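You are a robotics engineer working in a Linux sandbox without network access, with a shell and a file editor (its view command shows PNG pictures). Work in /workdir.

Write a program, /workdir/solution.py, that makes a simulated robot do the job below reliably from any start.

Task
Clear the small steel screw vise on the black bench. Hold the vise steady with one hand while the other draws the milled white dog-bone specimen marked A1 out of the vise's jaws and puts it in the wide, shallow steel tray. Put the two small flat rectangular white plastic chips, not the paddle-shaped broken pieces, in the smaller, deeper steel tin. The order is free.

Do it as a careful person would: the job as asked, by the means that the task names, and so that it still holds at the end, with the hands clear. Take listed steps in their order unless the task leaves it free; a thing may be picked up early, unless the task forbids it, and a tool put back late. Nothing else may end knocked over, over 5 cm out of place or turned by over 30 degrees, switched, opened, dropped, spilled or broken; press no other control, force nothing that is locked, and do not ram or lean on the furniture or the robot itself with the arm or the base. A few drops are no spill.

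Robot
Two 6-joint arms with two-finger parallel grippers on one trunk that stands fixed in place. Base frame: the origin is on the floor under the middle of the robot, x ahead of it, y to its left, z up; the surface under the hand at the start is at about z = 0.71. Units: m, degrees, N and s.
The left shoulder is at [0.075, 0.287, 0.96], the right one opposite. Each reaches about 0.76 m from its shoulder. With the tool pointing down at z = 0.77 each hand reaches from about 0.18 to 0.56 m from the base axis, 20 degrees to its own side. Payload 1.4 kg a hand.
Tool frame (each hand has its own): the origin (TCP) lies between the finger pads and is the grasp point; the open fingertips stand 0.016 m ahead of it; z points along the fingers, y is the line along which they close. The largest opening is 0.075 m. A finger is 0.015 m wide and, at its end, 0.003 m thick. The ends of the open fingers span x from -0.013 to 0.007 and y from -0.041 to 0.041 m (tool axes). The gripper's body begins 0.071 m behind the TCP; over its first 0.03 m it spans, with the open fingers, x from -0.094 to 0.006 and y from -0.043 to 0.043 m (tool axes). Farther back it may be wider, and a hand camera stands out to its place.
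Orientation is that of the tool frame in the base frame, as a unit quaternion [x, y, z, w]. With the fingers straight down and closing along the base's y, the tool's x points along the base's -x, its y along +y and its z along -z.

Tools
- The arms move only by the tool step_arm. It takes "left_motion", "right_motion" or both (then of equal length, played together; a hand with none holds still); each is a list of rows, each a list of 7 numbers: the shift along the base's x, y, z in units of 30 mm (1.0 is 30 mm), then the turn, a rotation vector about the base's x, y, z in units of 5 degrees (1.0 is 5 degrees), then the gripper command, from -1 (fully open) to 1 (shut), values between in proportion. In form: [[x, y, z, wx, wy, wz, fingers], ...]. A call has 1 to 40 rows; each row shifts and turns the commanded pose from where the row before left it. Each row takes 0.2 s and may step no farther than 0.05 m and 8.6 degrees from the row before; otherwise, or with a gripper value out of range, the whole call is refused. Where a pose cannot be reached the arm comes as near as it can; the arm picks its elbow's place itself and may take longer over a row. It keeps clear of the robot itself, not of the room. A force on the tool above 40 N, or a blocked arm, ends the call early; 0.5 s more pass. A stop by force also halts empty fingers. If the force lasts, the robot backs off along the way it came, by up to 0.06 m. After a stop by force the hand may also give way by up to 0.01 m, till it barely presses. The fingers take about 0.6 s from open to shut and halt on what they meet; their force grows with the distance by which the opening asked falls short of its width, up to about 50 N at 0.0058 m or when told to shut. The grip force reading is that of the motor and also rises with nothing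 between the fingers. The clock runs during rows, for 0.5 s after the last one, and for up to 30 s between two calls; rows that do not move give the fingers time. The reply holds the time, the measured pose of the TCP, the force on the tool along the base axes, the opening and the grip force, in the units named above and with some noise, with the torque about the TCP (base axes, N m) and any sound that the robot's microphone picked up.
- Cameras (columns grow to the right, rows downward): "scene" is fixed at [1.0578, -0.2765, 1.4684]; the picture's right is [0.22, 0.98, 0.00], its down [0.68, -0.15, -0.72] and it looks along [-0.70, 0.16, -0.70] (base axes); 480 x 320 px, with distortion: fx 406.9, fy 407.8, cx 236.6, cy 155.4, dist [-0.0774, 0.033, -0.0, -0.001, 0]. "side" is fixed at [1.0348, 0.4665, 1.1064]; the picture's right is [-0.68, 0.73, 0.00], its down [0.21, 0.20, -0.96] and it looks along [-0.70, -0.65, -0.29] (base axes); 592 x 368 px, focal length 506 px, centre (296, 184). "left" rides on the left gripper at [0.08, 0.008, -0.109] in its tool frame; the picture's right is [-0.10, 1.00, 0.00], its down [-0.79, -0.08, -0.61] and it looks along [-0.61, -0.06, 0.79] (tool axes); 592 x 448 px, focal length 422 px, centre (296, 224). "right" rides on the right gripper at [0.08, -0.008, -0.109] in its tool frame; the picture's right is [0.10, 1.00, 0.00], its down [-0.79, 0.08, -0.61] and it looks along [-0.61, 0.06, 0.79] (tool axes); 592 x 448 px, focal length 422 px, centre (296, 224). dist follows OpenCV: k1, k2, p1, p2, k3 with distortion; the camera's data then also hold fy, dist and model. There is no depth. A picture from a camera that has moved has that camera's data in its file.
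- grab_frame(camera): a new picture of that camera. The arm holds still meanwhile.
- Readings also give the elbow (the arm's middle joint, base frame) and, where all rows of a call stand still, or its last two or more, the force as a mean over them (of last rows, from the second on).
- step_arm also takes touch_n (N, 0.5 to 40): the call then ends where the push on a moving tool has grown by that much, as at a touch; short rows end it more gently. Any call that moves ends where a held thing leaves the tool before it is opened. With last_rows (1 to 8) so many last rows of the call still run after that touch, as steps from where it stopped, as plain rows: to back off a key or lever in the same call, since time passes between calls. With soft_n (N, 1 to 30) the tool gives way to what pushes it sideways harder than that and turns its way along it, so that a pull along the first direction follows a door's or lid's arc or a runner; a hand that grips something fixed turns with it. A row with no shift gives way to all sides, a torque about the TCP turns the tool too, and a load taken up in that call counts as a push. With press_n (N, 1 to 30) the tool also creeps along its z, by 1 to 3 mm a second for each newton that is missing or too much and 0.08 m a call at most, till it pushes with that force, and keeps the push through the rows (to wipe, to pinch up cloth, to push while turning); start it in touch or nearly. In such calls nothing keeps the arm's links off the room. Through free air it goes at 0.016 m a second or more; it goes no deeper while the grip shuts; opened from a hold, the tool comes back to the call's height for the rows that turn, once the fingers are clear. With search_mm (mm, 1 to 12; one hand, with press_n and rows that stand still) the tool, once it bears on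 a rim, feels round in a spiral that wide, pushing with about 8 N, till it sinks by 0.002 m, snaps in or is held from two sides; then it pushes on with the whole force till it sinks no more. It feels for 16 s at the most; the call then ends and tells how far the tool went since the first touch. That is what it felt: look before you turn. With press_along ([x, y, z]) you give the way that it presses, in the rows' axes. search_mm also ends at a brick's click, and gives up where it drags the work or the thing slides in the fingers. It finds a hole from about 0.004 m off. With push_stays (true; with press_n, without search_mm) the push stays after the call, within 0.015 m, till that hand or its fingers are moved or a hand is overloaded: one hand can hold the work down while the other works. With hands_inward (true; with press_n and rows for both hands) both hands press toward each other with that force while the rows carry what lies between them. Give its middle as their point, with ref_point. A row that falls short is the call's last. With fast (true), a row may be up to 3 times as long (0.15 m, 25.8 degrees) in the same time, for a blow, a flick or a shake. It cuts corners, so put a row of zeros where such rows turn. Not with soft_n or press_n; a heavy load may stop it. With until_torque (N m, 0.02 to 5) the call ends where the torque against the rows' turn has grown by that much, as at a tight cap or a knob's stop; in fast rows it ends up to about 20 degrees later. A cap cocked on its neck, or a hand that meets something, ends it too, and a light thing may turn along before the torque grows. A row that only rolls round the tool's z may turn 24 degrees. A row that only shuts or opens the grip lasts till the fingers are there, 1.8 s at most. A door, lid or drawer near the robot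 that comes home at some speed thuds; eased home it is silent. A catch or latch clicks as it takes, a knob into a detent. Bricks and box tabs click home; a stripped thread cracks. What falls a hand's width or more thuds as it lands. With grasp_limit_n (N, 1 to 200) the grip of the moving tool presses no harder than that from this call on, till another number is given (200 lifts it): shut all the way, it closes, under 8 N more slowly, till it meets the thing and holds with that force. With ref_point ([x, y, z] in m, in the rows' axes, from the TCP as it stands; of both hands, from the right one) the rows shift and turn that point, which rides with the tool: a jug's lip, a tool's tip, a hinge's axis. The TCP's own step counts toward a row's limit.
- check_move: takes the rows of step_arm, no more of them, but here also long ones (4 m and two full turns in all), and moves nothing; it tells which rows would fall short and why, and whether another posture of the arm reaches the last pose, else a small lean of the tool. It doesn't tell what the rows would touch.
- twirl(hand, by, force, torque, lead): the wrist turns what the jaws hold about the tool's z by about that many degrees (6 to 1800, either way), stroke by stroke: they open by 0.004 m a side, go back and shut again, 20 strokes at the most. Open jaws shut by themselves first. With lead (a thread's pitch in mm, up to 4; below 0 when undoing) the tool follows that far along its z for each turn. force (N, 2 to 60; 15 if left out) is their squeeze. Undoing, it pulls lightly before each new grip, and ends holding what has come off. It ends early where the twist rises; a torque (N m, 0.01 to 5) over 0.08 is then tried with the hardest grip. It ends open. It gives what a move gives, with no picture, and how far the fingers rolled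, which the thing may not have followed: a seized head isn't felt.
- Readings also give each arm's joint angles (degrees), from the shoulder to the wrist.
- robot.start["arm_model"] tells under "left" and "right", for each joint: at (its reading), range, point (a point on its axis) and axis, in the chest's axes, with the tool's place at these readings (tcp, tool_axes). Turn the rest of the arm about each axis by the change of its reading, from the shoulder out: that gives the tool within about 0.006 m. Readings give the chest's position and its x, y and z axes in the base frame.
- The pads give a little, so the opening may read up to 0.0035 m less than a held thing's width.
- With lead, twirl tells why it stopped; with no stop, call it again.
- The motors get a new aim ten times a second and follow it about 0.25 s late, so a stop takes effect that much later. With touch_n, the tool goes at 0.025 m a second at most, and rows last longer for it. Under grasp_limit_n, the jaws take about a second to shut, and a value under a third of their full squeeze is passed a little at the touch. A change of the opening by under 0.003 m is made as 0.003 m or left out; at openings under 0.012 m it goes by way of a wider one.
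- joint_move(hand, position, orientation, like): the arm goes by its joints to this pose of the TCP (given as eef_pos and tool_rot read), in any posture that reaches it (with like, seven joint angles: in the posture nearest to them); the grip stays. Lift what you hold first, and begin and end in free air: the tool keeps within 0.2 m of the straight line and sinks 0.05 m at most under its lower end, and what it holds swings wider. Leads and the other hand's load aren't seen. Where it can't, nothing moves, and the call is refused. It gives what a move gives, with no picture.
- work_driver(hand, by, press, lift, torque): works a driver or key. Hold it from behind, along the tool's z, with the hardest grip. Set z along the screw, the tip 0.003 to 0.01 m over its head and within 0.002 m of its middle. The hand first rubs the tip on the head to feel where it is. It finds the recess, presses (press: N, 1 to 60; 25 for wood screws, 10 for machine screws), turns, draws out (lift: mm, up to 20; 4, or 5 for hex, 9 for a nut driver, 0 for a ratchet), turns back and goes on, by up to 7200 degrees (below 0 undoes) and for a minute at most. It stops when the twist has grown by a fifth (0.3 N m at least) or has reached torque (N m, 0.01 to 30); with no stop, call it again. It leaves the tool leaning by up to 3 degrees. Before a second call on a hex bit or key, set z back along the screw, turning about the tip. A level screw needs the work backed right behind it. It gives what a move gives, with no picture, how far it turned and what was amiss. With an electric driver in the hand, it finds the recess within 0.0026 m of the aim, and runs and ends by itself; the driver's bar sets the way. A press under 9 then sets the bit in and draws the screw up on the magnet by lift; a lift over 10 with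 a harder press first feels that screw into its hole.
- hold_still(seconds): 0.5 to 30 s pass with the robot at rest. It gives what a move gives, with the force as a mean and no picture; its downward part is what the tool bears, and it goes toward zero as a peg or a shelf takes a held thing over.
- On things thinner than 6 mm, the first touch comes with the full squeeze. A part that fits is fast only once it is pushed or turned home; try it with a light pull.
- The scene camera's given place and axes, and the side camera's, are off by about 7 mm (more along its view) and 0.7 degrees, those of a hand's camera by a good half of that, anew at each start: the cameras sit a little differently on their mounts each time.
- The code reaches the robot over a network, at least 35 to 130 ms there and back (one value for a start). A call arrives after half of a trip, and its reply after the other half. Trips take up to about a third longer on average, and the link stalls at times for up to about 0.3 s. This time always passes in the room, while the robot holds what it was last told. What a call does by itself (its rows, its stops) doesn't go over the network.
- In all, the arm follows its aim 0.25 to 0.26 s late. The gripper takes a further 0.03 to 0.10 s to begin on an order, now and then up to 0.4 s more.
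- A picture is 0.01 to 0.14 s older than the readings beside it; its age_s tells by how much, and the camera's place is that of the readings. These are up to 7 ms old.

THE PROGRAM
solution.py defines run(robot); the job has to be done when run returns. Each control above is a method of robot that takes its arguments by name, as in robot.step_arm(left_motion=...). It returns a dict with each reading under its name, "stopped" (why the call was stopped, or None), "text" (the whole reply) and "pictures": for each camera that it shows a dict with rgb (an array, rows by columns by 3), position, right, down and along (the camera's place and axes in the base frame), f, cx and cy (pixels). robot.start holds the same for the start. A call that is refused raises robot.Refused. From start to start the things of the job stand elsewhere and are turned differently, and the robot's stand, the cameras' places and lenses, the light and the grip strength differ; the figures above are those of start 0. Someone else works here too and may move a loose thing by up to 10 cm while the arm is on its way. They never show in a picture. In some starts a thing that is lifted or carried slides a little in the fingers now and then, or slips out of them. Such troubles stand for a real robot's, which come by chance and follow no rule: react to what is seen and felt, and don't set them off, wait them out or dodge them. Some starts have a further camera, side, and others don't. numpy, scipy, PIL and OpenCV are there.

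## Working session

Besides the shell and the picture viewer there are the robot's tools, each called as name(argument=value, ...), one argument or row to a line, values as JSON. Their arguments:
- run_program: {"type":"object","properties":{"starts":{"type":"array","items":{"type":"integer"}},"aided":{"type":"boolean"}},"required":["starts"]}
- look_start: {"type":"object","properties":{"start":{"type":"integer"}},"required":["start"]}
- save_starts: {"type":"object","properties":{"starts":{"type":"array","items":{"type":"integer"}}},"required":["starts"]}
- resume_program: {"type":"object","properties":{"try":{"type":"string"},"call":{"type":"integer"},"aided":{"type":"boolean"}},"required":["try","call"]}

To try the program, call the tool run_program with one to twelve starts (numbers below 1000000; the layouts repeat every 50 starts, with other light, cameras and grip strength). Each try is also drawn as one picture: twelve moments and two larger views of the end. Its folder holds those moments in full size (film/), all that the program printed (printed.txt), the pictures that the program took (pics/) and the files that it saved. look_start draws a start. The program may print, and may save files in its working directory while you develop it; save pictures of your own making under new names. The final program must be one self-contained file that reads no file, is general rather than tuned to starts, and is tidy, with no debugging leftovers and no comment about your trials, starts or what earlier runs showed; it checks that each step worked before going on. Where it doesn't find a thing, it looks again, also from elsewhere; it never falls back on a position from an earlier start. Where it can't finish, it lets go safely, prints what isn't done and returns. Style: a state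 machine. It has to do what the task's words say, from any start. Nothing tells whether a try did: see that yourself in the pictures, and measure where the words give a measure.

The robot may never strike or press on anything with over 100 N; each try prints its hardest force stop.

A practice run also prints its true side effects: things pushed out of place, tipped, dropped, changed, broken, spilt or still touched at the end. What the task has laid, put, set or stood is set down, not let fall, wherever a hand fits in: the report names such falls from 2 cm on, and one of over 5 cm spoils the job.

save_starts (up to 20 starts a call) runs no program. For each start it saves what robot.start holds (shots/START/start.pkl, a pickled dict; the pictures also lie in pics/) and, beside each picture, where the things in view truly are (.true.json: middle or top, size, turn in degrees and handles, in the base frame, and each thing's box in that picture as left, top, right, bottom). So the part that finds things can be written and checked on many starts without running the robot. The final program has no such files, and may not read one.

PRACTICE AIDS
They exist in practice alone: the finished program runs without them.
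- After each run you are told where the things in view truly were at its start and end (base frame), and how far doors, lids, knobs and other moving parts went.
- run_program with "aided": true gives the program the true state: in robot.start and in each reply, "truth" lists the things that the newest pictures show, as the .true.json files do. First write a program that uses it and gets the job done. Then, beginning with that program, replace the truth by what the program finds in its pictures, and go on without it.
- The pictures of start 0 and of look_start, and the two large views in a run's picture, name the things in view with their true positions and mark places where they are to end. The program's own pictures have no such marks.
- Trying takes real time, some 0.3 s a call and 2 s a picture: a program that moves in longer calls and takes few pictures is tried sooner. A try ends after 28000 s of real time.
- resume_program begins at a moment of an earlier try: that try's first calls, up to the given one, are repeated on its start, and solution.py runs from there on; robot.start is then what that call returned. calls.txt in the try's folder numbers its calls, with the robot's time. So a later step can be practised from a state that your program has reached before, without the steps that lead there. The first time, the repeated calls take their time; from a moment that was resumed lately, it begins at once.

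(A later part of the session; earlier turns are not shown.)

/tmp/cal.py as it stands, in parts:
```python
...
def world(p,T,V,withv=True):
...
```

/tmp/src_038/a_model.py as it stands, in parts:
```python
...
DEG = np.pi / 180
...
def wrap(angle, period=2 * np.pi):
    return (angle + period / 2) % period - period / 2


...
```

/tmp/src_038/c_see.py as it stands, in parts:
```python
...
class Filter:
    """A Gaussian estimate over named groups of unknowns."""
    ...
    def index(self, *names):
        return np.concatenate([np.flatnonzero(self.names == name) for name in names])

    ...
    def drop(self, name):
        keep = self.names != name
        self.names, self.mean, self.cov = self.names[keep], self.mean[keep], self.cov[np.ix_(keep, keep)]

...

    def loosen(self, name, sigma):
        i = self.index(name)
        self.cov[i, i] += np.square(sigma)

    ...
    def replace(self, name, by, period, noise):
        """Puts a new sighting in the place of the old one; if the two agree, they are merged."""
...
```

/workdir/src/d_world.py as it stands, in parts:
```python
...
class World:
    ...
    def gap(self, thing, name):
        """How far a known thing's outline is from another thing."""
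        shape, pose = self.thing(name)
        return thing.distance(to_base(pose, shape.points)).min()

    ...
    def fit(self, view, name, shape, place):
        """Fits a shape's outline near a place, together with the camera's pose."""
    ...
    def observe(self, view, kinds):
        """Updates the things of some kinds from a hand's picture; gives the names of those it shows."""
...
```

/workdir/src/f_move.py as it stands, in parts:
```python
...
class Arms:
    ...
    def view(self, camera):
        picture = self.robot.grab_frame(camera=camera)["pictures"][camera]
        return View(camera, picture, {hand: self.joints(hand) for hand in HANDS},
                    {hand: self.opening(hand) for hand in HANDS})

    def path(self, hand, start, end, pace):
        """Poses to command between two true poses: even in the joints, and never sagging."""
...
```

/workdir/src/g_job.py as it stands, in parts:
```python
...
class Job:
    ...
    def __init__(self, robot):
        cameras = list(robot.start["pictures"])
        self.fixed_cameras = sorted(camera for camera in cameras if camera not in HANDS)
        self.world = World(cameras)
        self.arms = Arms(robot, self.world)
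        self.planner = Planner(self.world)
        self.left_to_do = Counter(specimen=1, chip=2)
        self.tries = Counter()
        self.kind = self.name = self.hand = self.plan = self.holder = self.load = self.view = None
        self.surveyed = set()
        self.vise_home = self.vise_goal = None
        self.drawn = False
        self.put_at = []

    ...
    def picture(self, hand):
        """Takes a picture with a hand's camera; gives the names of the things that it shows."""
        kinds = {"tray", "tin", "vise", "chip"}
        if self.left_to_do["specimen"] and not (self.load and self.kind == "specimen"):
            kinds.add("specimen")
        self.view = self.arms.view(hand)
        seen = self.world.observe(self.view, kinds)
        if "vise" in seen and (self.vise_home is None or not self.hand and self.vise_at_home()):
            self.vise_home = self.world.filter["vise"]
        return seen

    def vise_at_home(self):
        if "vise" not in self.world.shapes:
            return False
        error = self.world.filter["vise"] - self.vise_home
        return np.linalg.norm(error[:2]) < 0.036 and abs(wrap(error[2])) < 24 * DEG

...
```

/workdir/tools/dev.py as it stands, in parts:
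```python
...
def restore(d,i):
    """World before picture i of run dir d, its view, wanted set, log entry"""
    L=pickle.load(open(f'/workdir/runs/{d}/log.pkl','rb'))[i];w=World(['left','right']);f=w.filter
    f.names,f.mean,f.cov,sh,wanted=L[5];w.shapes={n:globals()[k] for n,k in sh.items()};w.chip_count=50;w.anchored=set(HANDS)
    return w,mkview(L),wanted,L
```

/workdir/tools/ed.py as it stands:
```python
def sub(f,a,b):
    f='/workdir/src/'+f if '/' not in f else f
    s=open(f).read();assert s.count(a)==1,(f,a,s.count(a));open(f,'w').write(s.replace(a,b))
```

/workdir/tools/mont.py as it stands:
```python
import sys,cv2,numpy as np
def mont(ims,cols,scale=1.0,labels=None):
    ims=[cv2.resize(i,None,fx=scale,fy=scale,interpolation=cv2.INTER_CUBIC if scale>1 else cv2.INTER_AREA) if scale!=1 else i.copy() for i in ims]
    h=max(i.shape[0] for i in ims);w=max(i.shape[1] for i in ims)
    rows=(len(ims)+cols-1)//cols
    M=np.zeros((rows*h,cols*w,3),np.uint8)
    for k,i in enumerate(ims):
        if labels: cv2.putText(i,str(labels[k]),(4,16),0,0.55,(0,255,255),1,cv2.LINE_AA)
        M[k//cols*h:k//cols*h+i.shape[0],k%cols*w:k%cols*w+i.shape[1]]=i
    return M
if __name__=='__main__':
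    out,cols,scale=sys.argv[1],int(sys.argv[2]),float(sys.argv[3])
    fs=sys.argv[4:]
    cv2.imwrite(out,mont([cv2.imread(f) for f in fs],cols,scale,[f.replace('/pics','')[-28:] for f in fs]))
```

```bash
cd /workdir && python3 tools/sum.py '043_*' | cut -c1-420; ls runs/043_start31 | tr '\n' ' '; grep -h SHOWS runs/043_start31/dev.txt runs/043_start39/dev.txt
```

```text
043_start30 p4Lv p5Lv p6Lvc p7Lv p9Lv7c7n p10Lvcn p11Lcn p12Lvcn p13Rv4cnc p14Rvcncs p15Rvcs p17Rc7s6t p18Rcst p19Rvc4n6s5t p20Rvst 
  hold_vise specl#40 p21Rv5c7 (579 51 36.8 y2 l28 t39) s1.2/1.2/1.2 w26 o46 c13.8 sp63 d(1 0 1) w26.7 g18 
  take specl#51 p22Lv6s8 (693 59 19.7 y-19 l-13 t50) s1.4/1.3/1.2 w2 o27 c10.8 sp13 d(0 -1 0) w1.5 g20 put specl#67 p23Lt6 p24Lt 
  take chipl#94 p25Lc7 (652 226 15.3 y25 l0 t36) s1.5/1.2/1.2 w18 o38 c0.7 sp28 d(7 1 1) w17.0 g16 put chipl#113 p26Ln5 p27Lnc6 
  slide_vise chipl#135 p28Lv (577 57 39.1 y1 l-10 t23) s1.2/1.2/1.1 w26 o46 c0.3 sp29 d(-2 0 -4) w27.5 g17 p29Lctv 
  slide_vise chipl#157 p30Lcv (527 55 39.5 y9 l-12 t13) s1.2/1.1/1.0 w26 o46 c0.2 sp45 d(0 1 -2) w27.2 g18 p31Lctv 
  take chipl#180 p32L p33Lcv (679 42 13.5 y-34 l-0 t49) s1.7/1.4/1.4 w30 o50 c5.4 sp13 d(3 -2 3) w29.3 g16 put chipl#208 p34Ln p35Ln4 
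  check_vise chipl#229 p36Ltv 
  slide_vise chipl#231 p37Lv (476 42 39.1 y8 l-9 t24) s1.2/1.2/1.0 w26 o46 c0.3 sp113 d(-1 1 -1) w27.5 g18 
  check_vise chipl#251 p38Ltv 
  finish chipl#253
043_start31 p4Lv p5Lv p6Lv p7Lv p9R p10R p11R p12R p14R p15R p16R p17R p18Lvc p19Lv4c4 p20Lvc p21Lc4nc p22Ln4c p23Lcn p24Lvcnc p25Rv10s p26Rvs p27Rvs p29Rt p30Rt p31Rv6s7t p32Rvst 
  hold_vise specr#64 p33Ls41 p34Lc5s6v p35Lsv (562 87 42.4 y89 l3 t-40) s1.1/1.1/1.2 w30 o49 c4.5 sp24 d(2 0 8) w30.0 g16 
  take specr#88 p36R p37Rs25v24 p38Rs6v5 (648 55 17.4 y12 l22 t47) s1.5/1.3/1.2 w2 o27 c10.6 sp8 d(0 1 1) w1.6 g23 put specr#114 p39Rtv6 p40Rtv4 
  take chipl#139 p41Lnc (395 235 16.0 y-10 l0 t0) s1.2/1.1/0.9 w18 o38 c0.0 sp152 d(0 0 0) w17.3 g18 put chipl#160 p42Lcn p43Ln 
  take chipl#182 p44Lc4 (597 233 16.3 y17 l0 t23) s1.4/1.2/1.2 w18 o38 c0.4 sp44 d(1 -1 3) w17.0 g17 put chipl#202 p45Ln p46Ln p47Ln 
  check_vise chipl#227 p48Lv36 
  finish chipl#229
043_start32 p4Lvc p5Lvc p6Lvc p7Lvc p9R p10Rv9t p11Rt p12Rvt p14Lv5c5nc p15Lvcnc p16Ln p17Lv4nc4 p18Rv5c5n6c6 p19Rvcncs p20Rvcs p21Rv7c7t6 p22Rv4c4ts6 p23Rt 
  hold_vise specl#50 p24Rv5 (565 47 36.8 y2 l25 t42) s1.3/1.2/1.2 w26 o46 c10.0 sp78 d(0 0 1) w26.0 g17 
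  take specl#62 p25Lv6s7 (683 53 17.2 y-21 l-15 t47) s1.4/1.3/1.2 w2 o27 c7.8 sp11 d(0 1 1) w1.6 g20 put specl#82 p26Lt6 p27Lt 
  take chipl#111 p28Lc7 (502 173 16.0 y-99 l0 t-2) s1.2/1.2/1.2 w18 o38 c0.2 sp67 d(-2 0 -3) w17.3 g16 put chipl#134 p29Ln48 p30Ln p31Ln 
  take chipl#162 p32Lv5c5t (523 30 15.3 y-23 l0 t36) s1.2/1.2/1.0 w30 o50 c1.0 sp106 d(7 -4 1) w29.2 g16 put chipl#182 p33Ln p34Ln 
  check_vise chipl#207 p35Lv4n7 
  finish chipl#209
043_start33 p4Lvc p5Lvc p6Lvc p7Lvc p9Lc8nc p10Lcnc p11Ln p12Lvcnc p13Rvcn4c p14Rvcncs p15Rvcs p17Rv6c5c6s7t p18Rcst p19Rvcn4st p20Rvcst 
  hold_vise specr#43 p21Lv5 (610 51 47.2 y-3 l-8 t53) s1.4/1.3/1.2 w9 o20 c17.0 sp94 d(-2 3 -2) w8.6 g31 
  take specr#55 p22R p23Rcs4 (687 -3 18.6 y7 l22 t49) s1.8/2.0/1.9 w2 o27 c12.1 sp6 d(2 2 2) w1.4 g23 put specr#83 p24Rct p25Rcct 
  take chipl#108 p26Lv10c6 (465 108 16.0 y-78 l0 t-1) s1.3/1.2/1.1 w18 o38 c0.1 sp58 d(-1 0 0) w17.3 g16 put chipl#128 p27Lcnt5 p28Lvc4n p29Lcn 
  take chipl#153 p30Lvct4 (524 14 16.4 y-28 l0 t20) s1.2/1.1/1.1 w30 o50 c0.5 sp33 d(6 -4 2) w29.1 g16 put chipl#172 p31Ln p32Lvn 
  check_vise chipl#195 p33Lv5t6 
  finish chipl#198
043_start34 p4Lv p5Lv p6Lvc p7Lvc p9Lv8c8c6n p10Lvccn p11Ln p12Lvcn p13Rv21c18c17n20 p14Rvccn p15Rvc4c4n p17Rc8c6n7t p18Rc4c4n4t p19Rv6c6c6n8t5 p20Rvt p21Rv4c4c4n6 p22Rvccn p23Rvccn p24Rvcn4 p25Rvccn p26Lv4t p27Lvccnt p28Rv5c5 p29Rv4t5 p30Rv5c6c5n5 p31Lvn p32Lvc4cn p33Rvccs 
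  hold_vise specr#86 p34Lv4 (479 49 36.6 y-2 l-25 t43) s1.2/1.2/1.1 w26 o46 c7.0 sp184 d(1 1 2) w26.2 g16 
  take specr#98 p35Rvs (582 42 17.1 y18 l9 t38) s1.2/1.2/1.1 w2 o27 c4.9 sp31 d(2 -2 0) w1.6 g23 put specr#121 p36Rv6t p37Rv4t5 
  take chipl#146 p38Lvcc (435 81 16.3 y-24 l0 t16) s1.1/1.1/1.0 w18 o38 c0.1 sp125 d(2 0 0) w17.3 g16 put chipl#167 p39Ln5 p40Lvcn 
  take chipl#189 p41Lv4c4 (453 135 16.0 y-100 l0 t-2) s1.1/1.1/1.1 w18 o38 c0.2 sp96 d(1 -1 1) w17.3 g16 put chipl#209 p42Ln4 p43Lvn 
  check_vise chipl#230 p44Lv6 
  finish chipl#232
043_start35 p4Lv p5Lv p6Lv p7Lvs p9Ls7nc p10Lnc p11Lnc p12Lsnc p13Rv7s11n13c11 p14Rvsncc p15Rvsc4 p17Rs5t p18Rs5t p19Rvsct p20Rt 
  hold_vise specr#39 p21Lvs7 (578 64 42.9 y92 l-3 t-39) s1.2/1.2/1.2 w30 o49 c5.6 sp24 d(0 -1 0) w30.8 g17 
  take specr#51 p22Rv5s6 (636 9 17.5 y13 l12 t42) s1.4/1.2/1.2 w2 o27 c4.4 sp19 d(3 0 -0) w1.7 g20 put specr#70 p23Rt p24Rvct 
  take chipl#94 p25Lc4 (402 125 16.0 y-43 l0 t-0) s1.3/1.2/1.1 w18 o38 c0.0 sp109 d(1 -2 0) w17.1 g17 put chipl#115 p26Ln p27Lnc 
  take chipl#138 p28Lc4 (558 220 16.1 y-73 l0 t9) s1.3/1.2/1.3 w18 o38 c0.2 sp29 d(1 0 1) w17.1 g17 put chipl#158 p29Ln p30Ln 
  check_vise chipl#181 p31Lv5t8 
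  finish chipl#183
043_start36 CALFAIL p5Lvt p6Lv5t5 p7Lv5c p8Lvt4s p10Lc6s6n p11Lc4n p12Lcn p13Lcsn p14Rv23c15s22n15 p15Rvcsn p16Rvcs p17Rv5t5c5 p18Rv5t4c6s5n8 p19Rt 
  hold_vise specr#38 p20Ls5 p21Lv99c4s5 p22Lvt (472 163 39.2 y-58 l-12 t19) s1.1/1.2/1.0 w26 o46 c0.8 sp96 d(-2 0 -3) w27.4 g18 
  take specr#59 p23Rs (591 39 16.3 y-2 l4 t43) s1.8/1.3/1.3 w2 o27 c0.6 sp24 d(0 -2 1) w1.9 g19 put specr#79 p24Rt p25Rt5 
  take chipl#103 p26Lc (585 232 15.6 y17 l0 t33) s1.2/1.4/1.2 w30 o50 c1.3 sp91 d(3 0 3) w29.2 g17 put chipl#123 p27Ln5 p28Ln p29Lv p30Lvn p31Lv p32Lvc 
  take chipl#160 p33Lc (370 160 16.0 y30 l0 t-1) s1.2/1.2/1.0 w18 o38 c0.1 sp166 d(1 -1 2) w17.0 g17 put chipl#181 p34Ln p35Ln 
  check_vise chipl#202 p36Lv4 
  slide_vise chipl#204 p37Lvt (467 160 39.5 y-57 l9 t15) s1.2/1.1/1.0 w26 o46 c0.2 sp143 d(-1 0 -1) w27.4 g18 
  check_vise chipl#228 p38Lv 
  finish chipl#230
043_start37 p4Lv p5Lv p6Lv p7Lv p9Rvtsc p10Rvtsc p11Rt p12Rvts p14Lc7nc p15Lcnc p16Lcn p17Lv5t7s5n4c4 p18Rvscnc p19Rvscnc p20Rvsc p21Rt4sc4 p22Rvts4c p23Rvts 
  hold_vise specr#47 p24Lvs6 (582 52 42.5 y-87 l2 t54) s1.2/1.4/1.2 w30 o50 c6.0 sp37 d(-2 -1 -2) w30.2 g16 
  take specr#61 p25Rvs4 (638 -4 17.4 y11 l12 t41) s1.4/1.2/1.2 w2 o26 c4.9 sp19 d(2 -2 -1) w1.5 g23 put specr#82 p26Rt p27Rt5 
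  take chipl#108 p28Lc (487 114 16.0 y-7 l0 t0) s1.2/1.2/1.2 w18 o38 c0.0 sp28 d(2 2 -1) w17.3 g16 put chipl#131 p29Lvn p30Lvnc p31Lnc 
  take chipl#156 p32Lc4 (397 113 16.0 y-84 l0 t-1) s1.3/1.2/1.1 w18 o38 c0.1 sp122 d(-1 0 1) w17.3 g16 put chipl#176 p33Lvn p34Lvn 
  check_vise chipl#197 p35Lvt 
  finish chipl#199
043_start38 p4Lv p5Lv p6Lv p7Lv p9Lnsc p10Lnsc p11Ln p12Lv5nsc p13Rv16s17c p14Rvn6sc4c p15Rvs4 p17Rs8t p18Rvs5t p19Rvst p20Rt 
  hold_vise specl#42 p21Rv7s6 (577 62 36.7 y1 l24 t43) s1.3/1.3/1.2 w26 o46 c11.4 sp61 d(-1 0 1) w25.8 g18 
  take specl#54 p22L p23Lv7s6 (686 72 17.7 y-20 l-14 t46) s1.8/1.8/1.8 w2 o27 c8.0 sp10 d(2 1 2) w0.0 g44 !!the left hand's fingers did not close on the specimen!! p24Lv p25Lvc p26Lvs p27Ln5c5c5s6 p28Ln p29Lvnct4s 
  slide_vise specl#100 p30Lv48s4 p31Lvs (551 137 39.5 y-29 l-10 t16) s1.1/1.2/1.1 w26 o46 c0.2 sp30 d(-1 0 -3) w27.5 g18 p32Rnc4cs4v 
  hold_vise specl#130 p33Rsv (564 -8 20.5 y-87 l2 t-33) s1.2/1.1/1.2 w46 o66 c8.4 sp17 d(0 1 0) w46.2 g18 
  take specl#142 p34Ls4 (665 61 14.2 y-12 l0 t44) s1.3/1.3/1.1 w20 o40 c6.3 sp20 d(2 -1 1) w19.1 g16 put specl#161 p35Lt6 p36Lt5 
  take chipl#191 p37Lc5c6 (523 251 16.0 y-80 l0 t-1) s1.1/1.1/1.2 w18 o38 c0.2 sp54 d(-1 1 -2) w17.2 g16 put chipl#211 p38Ln4 p39Ln 
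  take chipl#232 p40Lctv (518 151 15.3 y-58 l0 t36) s1.2/1.2/1.0 w18 o38 c1.0 sp134 d(4 -1 1) w17.0 g18 put chipl#254 p41Ln p42Ln 
  check_vise chipl#276 p43Lv5 
  slide_vise chipl#278 p44Lv (515 54 39.2 y2 l-11 t21) s1.2/1.2/1.0 w26 o46 c0.2 sp80 d(-1 -1 -3) w27.3 g17 
  check_vise chipl#299 p45Lv 
  finish chipl#301
043_start39 p4Lv p5Lv p6Lvc p7Lv p9R p10R p11R p12R p14Ln p15Ln p16Ln p17Ln p18Rv15c15n11 p19Rvcnsc p20Rvcs p22Rs6t p23Rv4st p24Rvnsct p25Rt 
  hold_vise specr#50 p26Lvs5 (578 102 37.6 y91 l0 t-41) s1.2/1.3/1.2 w30 o48 c7.6 sp25 d(0 1 -2) w30.0 g16 
  take specr#62 p27Rv5s6 (635 46 17.6 y10 l16 t45) s1.4/1.3/1.2 w2 o27 c6.1 sp13 d(3 0 -1) w1.5 g23 put specr#83 p28Rt p29Rvcct 
  take chipl#108 p30Lc (414 58 16.0 y-43 l0 t0) s1.3/1.2/1.2 w18 o38 c0.0 sp65 d(-2 -2 1) w17.1 g16 put chipl#128 p31Lcn4 p32Ln p33Lcn p34Ln 
  take chipl#159 p35Lc4 (534 148 16.4 y-24 l-0 t19) s1.4/1.3/1.2 w18 o38 c0.2 sp75 d(1 0 1) w17.1 g16 put chipl#179 p36Ln p37Ln p38Ln p39Ln 
  check_vise chipl#209 p40L p41L p42L p43Lt7 p45Lv 
  slide_vise chipl#220 p46Lv4 (583 112 39.4 y24 l-12 t16) s1.3/1.3/1.2 w26 o46 c0.3 sp31 d(-2 -1 -2) w27.3 g16 
  check_vise chipl#241 p47Lv 
  finish chipl#243
calls.txt dev.txt film film.png log.pkl o04.jpg o05.jpg o06.jpg o07.jpg o09.jpg o10.jpg o11.jpg o12.jpg o14.jpg o15.jpg o16.jpg o17.jpg o18.jpg o19.jpg o20.jpg o21.jpg o22.jpg o23.jpg o24.jpg o25.jpg o26.jpg o27.jpg o29.jpg o30.jpg o31.jpg o32.jpg o33.jpg o34.jpg o35.jpg o36.jpg o37.jpg o38.jpg o39.jpg o40.jpg o41.jpg o42.jpg o43.jpg o44.jpg o45.jpg o46.jpg o47.jpg o48.jpg pics printed.txt solution.py    SHOWS specimen True [ 0.512 -0.18  -2.97 ]
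   SHOWS chip True [ 0.445  0.341 -2.797]
   SHOWS chip False [ 0.465  0.358 -1.002]
   SHOWS chip True [ 0.465  0.358 -1.002]
   SHOWS specimen True [ 0.514 -0.283 -3.115]
   SHOWS chip False [0.47  0.397 2.965]
   SHOWS chip False [0.47  0.397 2.965]
   SHOWS chip True [0.47  0.397 2.965]
   SHOWS chip False [0.478 0.422 2.975]
   SHOWS chip False [0.478 0.422 2.975]
   SHOWS chip True [0.478 0.422 2.975]
```

```bash
cd /workdir && python3 tools/mont.py v/a.png 3 0.8 runs/043_start31/o47.jpg runs/043_start39/o39.jpg runs/043_start30/o35.jpg runs/043_start33/o32.jpg runs/043_start38/o23.jpg runs/043_start38/o26.jpg
```

```text
(no output)
```

View /workdir/v/a.png

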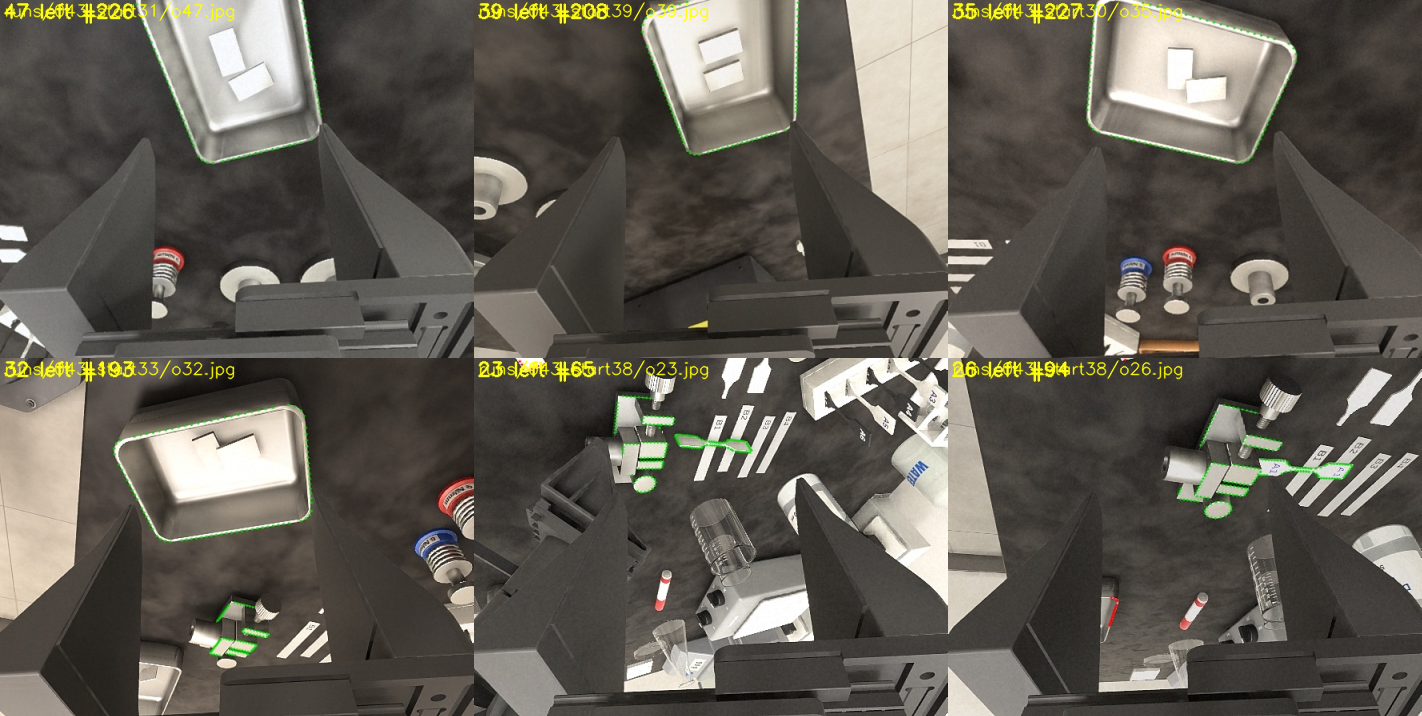

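```bash
cd /workdir && grep -E "PIC|LEADS|CAL|STATE (hold|take|check|fin)" runs/043_start31/dev.txt | cut -c1-200; grep -E "PIC (4[0-7]|1[0-9]) |LEADS" runs/043_start39/dev.txt | cut -c1-170
```

```text
   CAL left True [ 2.063  3.67  -1.018]
   CAL right True [-1.596  4.324 11.352]
   LEADS scene vise [[0.549, 0.041, 0.004], [0.549, 0.04, 0.005]]
   PIC 4 #8 left vise[541 31 358]  0.7s
   PIC 5 #10 left vise[541 31 358]i1  0.6s
   PIC 6 #12 left vise[540 31 359]i3  0.6s
   PIC 7 #14 left vise[540 31 359]i2  0.7s
   LEADS scene tin [[0.539, -0.2, 2.517], [0.538, -0.199, 2.516]]
   PIC 9 #18 right -vise  0.1s
   PIC 10 #20 right -vise  0.2s
   PIC 11 #22 right -vise  0.1s
   PIC 12 #24 right -vise  0.4s
   LEADS side tin [[0.509, -0.233, 2.525], [0.472, -0.207, 2.515]]
   PIC 14 #27 right -vise  0.1s
   PIC 15 #29 right -vise  0.2s
   PIC 16 #31 right -vise  0.2s
   PIC 17 #33 right -vise  0.2s
   PIC 18 #36 left vise[540 31 359]i3 chip 1[599 233 18]  0.7s
   PIC 19 #38 left vise[539 32 359]i4 chip 1[599 234 17]i4  0.7s
   PIC 20 #40 left vise[538 32 359]i3 chip 1[598 234 17]i2  0.8s
   PIC 21 #42 left -vise chip 1[599 235 17]i4 tin[447 350 19] chip 2[395 236 170]  1.0s
   PIC 22 #44 left -vise -chip 1 tin[446 351 19]i4 chip 2[395 237 170]i3  1.1s
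   PIC 23 #46 left -vise chip 1[598 235 17]i3 tin[446 352 19]i2 -chip 2  0.5s
   PIC 24 #48 left vise[538 33 359]i2 chip 1[598 235 17]i2 tin[446 350 19]i1 chip 2[395 236 170]i1  0.9s
   PIC 25 #51 right vise[562 56 363]i10 -chip 1 -tin -chip 2 specimen[674 61 179]  1.4s
   PIC 26 #53 right vise[562 54 361]i1 -chip 1 -tin -chip 2 specimen[674 58 178]i1  1.4s
   PIC 27 #55 right vise[564 55 361]i1 -chip 1 -tin -chip 2 specimen[673 57 177]i1  0.6s
   LEADS scene tray [[0.49, -0.198, 2.515], [0.491, -0.199, 2.516]]
   PIC 29 #58 right -vise -chip 1 -tin -chip 2 -specimen tray[512 -181 144]  1.1s
   PIC 30 #60 right -vise -chip 1 -tin -chip 2 -specimen tray[513 -180 145]i3  1.2s
   PIC 31 #62 right vise[564 54 361]i6 -chip 1 -tin -chip 2 specimen[677 57 178]i7 tray[509 -178 145]i3  0.3s
   PIC 32 #64 right vise[564 54 361]i2 -chip 1 -tin -chip 2 specimen[679 56 177]i2 tray[510 -179 145]i2  0.4s
STATE hold_vise specimen right #64
   PIC 33 #69 left -chip 1 -tin -chip 2 specimen[650 26 174]i41 -tray  0.6s
   PIC 34 #72 left chip 1[598 234 17]i5 -tin -chip 2 specimen[651 29 175]i6 -tray vise[537 31 359]  0.5s
   PIC 35 #76 left -chip 1 -tin -chip 2 specimen[650 29 175]i3 -tray vise[538 32 359]i1  0.3s
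STATE take specimen right #88
   PIC 36 #92 right -chip 1 -tin -chip 2 -specimen -tray -vise  0.7s
   PIC 37 #97 right -chip 1 -tin -chip 2 specimen[679 61 178]i25 -tray vise[567 59 359]i24  0.8s
   PIC 38 #101 right -chip 1 -tin -chip 2 specimen[681 58 178]i6 -tray vise[568 58 358]i5  0.3s
   PIC 39 #118 right -chip 1 -tin -chip 2 tray[511 -178 145]i1 vise[569 55 358]i6  0.1s
   PIC 40 #134 right -chip 1 -tin -chip 2 tray[510 -178 144]i3 vise[567 56 359]i4  0.3s
STATE take chip 2 left #139
   PIC 41 #144 left -chip 1 tin[446 350 20]i2 chip 2[394 235 170]i3 -tray -vise  0.2s
   PIC 42 #164 left chip 1[598 234 17]i3 tin[445 350 19]i3 -tray -vise  0.2s
   PIC 43 #181 left -chip 1 tin[446 351 19]i2 -tray -vise  0.2s
STATE take chip 1 left #182
   PIC 44 #186 left chip 1[601 234 17]i4 -tin -tray -vise  0.4s
   PIC 45 #206 left tin[446 350 19]i1 -tray -vise  0.3s
   PIC 46 #222 left tin[446 350 19]i1 -tray -vise  0.4s
   PIC 47 #226 left tin[446 350 19]i2 -tray -vise  0.2s
STATE check_vise chip 1 left #227
   PIC 48 #229 left -tin -tray vise[539 31 357]i36  0.4s
STATE finish chip 1 left #229
   LEADS scene vise [[0.553, 0.041, 0.014], [0.553, 0.04, 0.006]]
   LEADS scene tin [[0.553, -0.32, 0.125], [0.509, -0.325, 0.121]]
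   PIC 10 #20 right -vise -chip 1  0.2s
   PIC 11 #22 right -vise -chip 1  0.1s
   PIC 12 #24 right -vise -chip 1  0.1s
   LEADS side tin [[0.474, 0.394, 1.303], [0.474, 0.395, 1.304]]
   PIC 14 #28 left -vise -chip 1 tin[476 400 74]  0.5s
   PIC 15 #30 left -vise -chip 1 tin[476 400 74]i3  0.5s
   PIC 16 #32 left -vise -chip 1 tin[476 400 75]i2  0.5s
   PIC 17 #34 left -vise -chip 1 tin[476 399 75]i0  0.9s
   PIC 18 #37 right vise[557 47 -0]i15 chip 1[536 146 157]i15 tin[475 397 75]i11  0.7s
   PIC 19 #39 right vise[556 46 -1]i0 chip 1[536 145 156]i1 tin[476 395 75]i2 specimen[668 45 177] chip 2[414 58 139]  0.7s
   LEADS scene tray [[0.518, -0.287, 0.118], [0.511, -0.288, 0.12]]
   PIC 40 #211 left -tin -tray  0.4s
   PIC 41 #213 left -tin -tray  0.3s
   PIC 42 #215 left -tin -tray  0.3s
   PIC 43 #217 left -tin tray[516 -283 6]i7  0.3s
   LEADS scene vise [[0.61, 0.109, 0.445]]
   PIC 45 #220 left -tin -tray vise[615 119 25]  0.3s
   PIC 46 #224 left -tin -tray vise[615 122 25]i4  0.2s
   PIC 47 #243 left -tin -tray vise[564 43 4]  0.3s
```

```bash
cd /workdir && cat > tools/merge.py <<'EOF'
# Mahalanobis of the first sighting of the vise by the second hand
from dev import *
import os,re
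cv2.setNumThreads(1)
rec=[]
old=Filter.replace
def rep(self,name,by,period,noise):
    o,n=self.index(name),self.index(by)
    if len(o) and name=='vise':
        H=np.eye(len(self.mean))[n]-np.eye(len(self.mean))[o];gap=H@self.mean;gap[2]=wrap(gap[2],period)
        S=H@self.cov@H.T+np.diag(np.square(noise));rec.append((gap*[1e3,1e3,1/DEG],np.sqrt(np.diag(S))*[1e3,1e3,1/DEG],gap@np.linalg.solve(S,gap)))
    old(self,name,by,period,noise)
Filter.replace=rep
for d in sorted(sum([glob.glob('/workdir/runs/'+p) for p in sys.argv[1:]],[])):
    if not os.path.exists(d+'/log.pkl'):continue
    t=open(d+'/dev.txt').read();P=re.findall(r'PIC (\d+) #\d+ (\w+)[^\n]* vise\[',t)
    if not P:continue
    sec=[int(i) for i,h in P if h!=P[0][1]]
    if not sec:continue
    w,v,wanted,L=restore(d.split('/')[-1],sec[0]);rec.clear();w.anchored={P[0][1]};w.observe(v,{'vise'})
    for g,s,m in rec:print(d[-12:],sec[0],np.round(g,1),np.round(s,1),'%.1f'%m,'<<<'*int(m>20))
EOF
cd tools && timeout 550 python3 merge.py '03[3-9]*' '04*' | awk '{print}' | sort -k1,1 | awk '{m=$(NF); if (m=="<<<" || m>7) print; n++} END{print n" total"}'
```

```text
/043_start31 25 [24.9 23.5  4.1] [11.  14.9  4.4] 20.2 <<<
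/043_start36 14 [-22.7  -6.8  -0.9] [10.1 13.1  4.5] 10.8 
033_start102 13 [22.1  3.7  1.5] [ 9.5 14.8  4.5] 8.9 
034_start110 22 [-18.2  -8.9  -5.5] [ 9.  12.9  4.7] 9.2 
035_start129 14 [-32.9   3.6   0. ] [10.3 14.   4.4] 16.8 
038_start105 12 [30.  -3.5  0.3] [ 9.6 16.6  4.3] 12.7 
039_start205 13 [33.9  1.4  0.8] [ 9.5 16.5  4.3] 19.2 
040_start205 13 [31.6 -1.9  0.4] [ 9.4 16.5  4.3] 15.7 
040_start255 13 [30.9 -3.4 -0.1] [ 9.7 16.6  4.3] 13.3 
041_start205 13 [32.3  0.3  0.7] [ 9.6 16.4  4.3] 17.0 
041_start255 13 [28.8 -4.4 -0.2] [ 9.6 16.6  4.3] 11.2 
041_start305 13 [29.9 -4.2 -0.2] [ 9.6 16.6  4.3] 12.2 
042_start205 13 [33.4 -0.6  0.4] [ 9.5 16.5  4.3] 18.1 
042_start355 13 [29.7 -4.1  0.1] [ 9.4 16.6  4.3] 12.5 
042_start405 13 [32.2 -2.1  0.5] [ 9.4 16.3  4.3] 17.1 
62 total
```

```bash
cd /workdir && ls runs | tail -3 && grep -n "def replace" -A16 src/c_see.py && grep -n "def keep" -A9 src/d_world.py && grep -n "LinAlgError" src/*.py && python3 -c "import numpy as np; print(np.__version__, np.linalg.LinAlgError.__mro__)"
```

```text
043_start37
043_start38
043_start39
170:    def replace(self, name, by, period, noise):
171-        """Puts a new sighting in the place of the old one; if the two agree, they are merged."""
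172-        old, new = self.index(name), self.index(by)
173-        if len(old):
174-            H = np.eye(len(self.mean))[new] - np.eye(len(self.mean))[old]
175-            gap = H @ self.mean
176-            gap[2] = wrap(gap[2], period)
177-            self.mean[new[2]] = self.mean[old[2]] + gap[2]
178-            spread = H @ self.cov @ H.T + np.diag(np.square(noise))
179-            if gap @ np.linalg.solve(spread, gap) < 20:
180-                gain = np.linalg.solve(spread, H @ self.cov).T
181-                self.mean, self.cov = self.mean - gain @ gap, self.cov - gain @ spread @ gain.T
182-        self.drop(name)
183-        self.names[self.names == by] = name
184-
185-
188:    def keep(self, view, name, fit):
189-        """Takes a fit into the estimate."""
190-        self.filter.reset("sighting", [0.03, 0.03, 0.3], fit.place)
191-        index = np.r_[self.unknowns(view), self.filter.index("sighting")]
192-        self.filter.accept(index, fit.mean[:-1], fit.cov[:-1, :-1])
193-        self.filter.replace(name, "sighting", fit.shape.period, [0.001, 0.001, 0.0006 / fit.shape.radius])
194-        self.shapes[name] = fit.shape
195-        self.last_seen[kind_of(name)] = fit.place
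196-
197-    def calibrate(self, view):
src/g_job.py:55:            except (Setback, np.linalg.LinAlgError) as trouble:
2.3.5 (<class 'numpy.linalg.LinAlgError'>, <class 'ValueError'>, <class 'Exception'>, <class 'BaseException'>, <class 'object'>)
```

```bash
cd /workdir && rm -rf /tmp/src_043 && cp -r src /tmp/src_043 && python3 - <<'EOF'
exec(open('/workdir/tools/ed.py').read())
sub('c_see.py','''    def replace(self, name, by, period, noise):
        """Puts a new sighting in the place of the old one; if the two agree, they are merged."""''','''    def replace(self, name, by, period, noise, limit):
        """Puts a new sighting in the place of the old one. The two are merged if their squared
        distance, in standard deviations, is under the limit."""''')
sub('c_see.py','np.linalg.solve(spread, gap) < 20:','np.linalg.solve(spread, gap) < limit:')
sub('d_world.py','''        """Takes a fit into the estimate."""
''','''        """Takes a fit into the estimate. An arm whose errors are still unknown gets more leeway."""
''')
sub('d_world.py','''        self.filter.replace(name, "sighting", fit.shape.period, [0.001, 0.001, 0.0006 / fit.shape.radius])
''','''        self.filter.replace(name, "sighting", fit.shape.period, [0.001, 0.001, 0.0006 / fit.shape.radius],
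                            20 if view.name in self.anchored else 35)
''')
sub('g_job.py','except (Setback, np.linalg.LinAlgError) as trouble:','except (Setback, ValueError) as trouble:')
EOF
awk 'length>112{print FILENAME": "FNR": "length}' src/*.py; tools/build.sh dev && echo built; grep -n "anchored" src/*.py
```

```text
built
src/d_world.py:72:        self.anchored = set()
src/d_world.py:87:        self.anchored.discard(hand)
src/d_world.py:194:                            20 if view.name in self.anchored else 35)
src/d_world.py:380:            if not seen and view.name not in self.anchored:
src/d_world.py:382:            self.anchored.add(view.name)
```

```bash
cd /workdir && python3 - <<'EOF'
# how often, and by how much, the two hands disagree about the vise after the surveys
import glob,re,numpy as np
for d in sorted(glob.glob('runs/03[3-9]*')+glob.glob('runs/04*')):
    try:t=open(d+'/dev.txt').read()
    except: continue
    a=t.split('STATE assign')[0]
    P=re.findall(r'PIC (\d+) #\d+ (\w+)[^\n]* vise\[(\S+) (\S+) (\S+)\]',a)
    last={}
    for i,h,x,y,w in P:last[h]=np.array([float(x),float(y)])
    if len(last)==2:
        e=np.linalg.norm(last['left']-last['right'])
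        if e>12:print(d[5:],round(e))
EOF
```

```text
033_start101 16
033_start102 20
034_start110 16
034_start113 12
034_start117 13
035_start120 16
035_start129 23
038_start105 26
039_start205 29
040_start205 28
040_start255 25
041_start205 28
041_start255 24
041_start305 26
042_start205 28
042_start355 24
042_start405 26
043_start31 33
043_start36 21
```

```bash
cd /workdir && python3 - <<'EOF'
exec(open('/workdir/tools/ed.py').read())
sub('c_see.py','''    def loosen(self, name, sigma):''','''    def duplicate(self, name, twin):
        """Adds a twin of a group; it goes on sharing what is learnt about that group's errors."""
        self.drop(twin)
        source = self.index(name)
        order = np.r_[np.arange(len(self.mean)), source]
        self.names = np.r_[self.names, np.array([twin] * len(source), object)]
        self.mean, self.cov = self.mean[order], self.cov[np.ix_(order, order)]

    def loosen(self, name, sigma):''')
sub('g_job.py','''        self.vise_home = self.vise_goal = None
''','''        self.vise_goal = None
''')
sub('g_job.py','''        if "vise" in seen and (self.vise_home is None or not self.hand and self.vise_at_home()):
            self.vise_home = self.world.filter["vise"]
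        return seen

''','''        if "vise" in seen and (not self.vise_home.size or not self.hand and self.vise_at_home()):
            self.world.filter.duplicate("vise", "home")
        return seen

    @property
    def vise_home(self):
        """Where the vise stood before the work began; empty until it has been seen."""
        return self.world.filter["home"]

''')
EOF
grep -n "vise_home" src/*.py tools/rec.py tools/fault.py; awk 'length>112{print FILENAME": "FNR": "length}' src/*.py; tools/build.sh dev && echo built
```

```text
src/g_job.py:76:        if "vise" in seen and (not self.vise_home.size or not self.hand and self.vise_at_home()):
src/g_job.py:81:    def vise_home(self):
src/g_job.py:88:        error = self.world.filter["vise"] - self.vise_home
src/g_job.py:265:        self.planner.crowded_from = self.vise_home[0] + 0.1
src/g_job.py:266:        self.world.last_seen.setdefault("specimen", self.vise_home + 0.08 * heading(self.vise_home[2]))
src/g_job.py:401:        return self.finish if self.vise_at_home() else self.pick_slider(self.vise_home)
built
```

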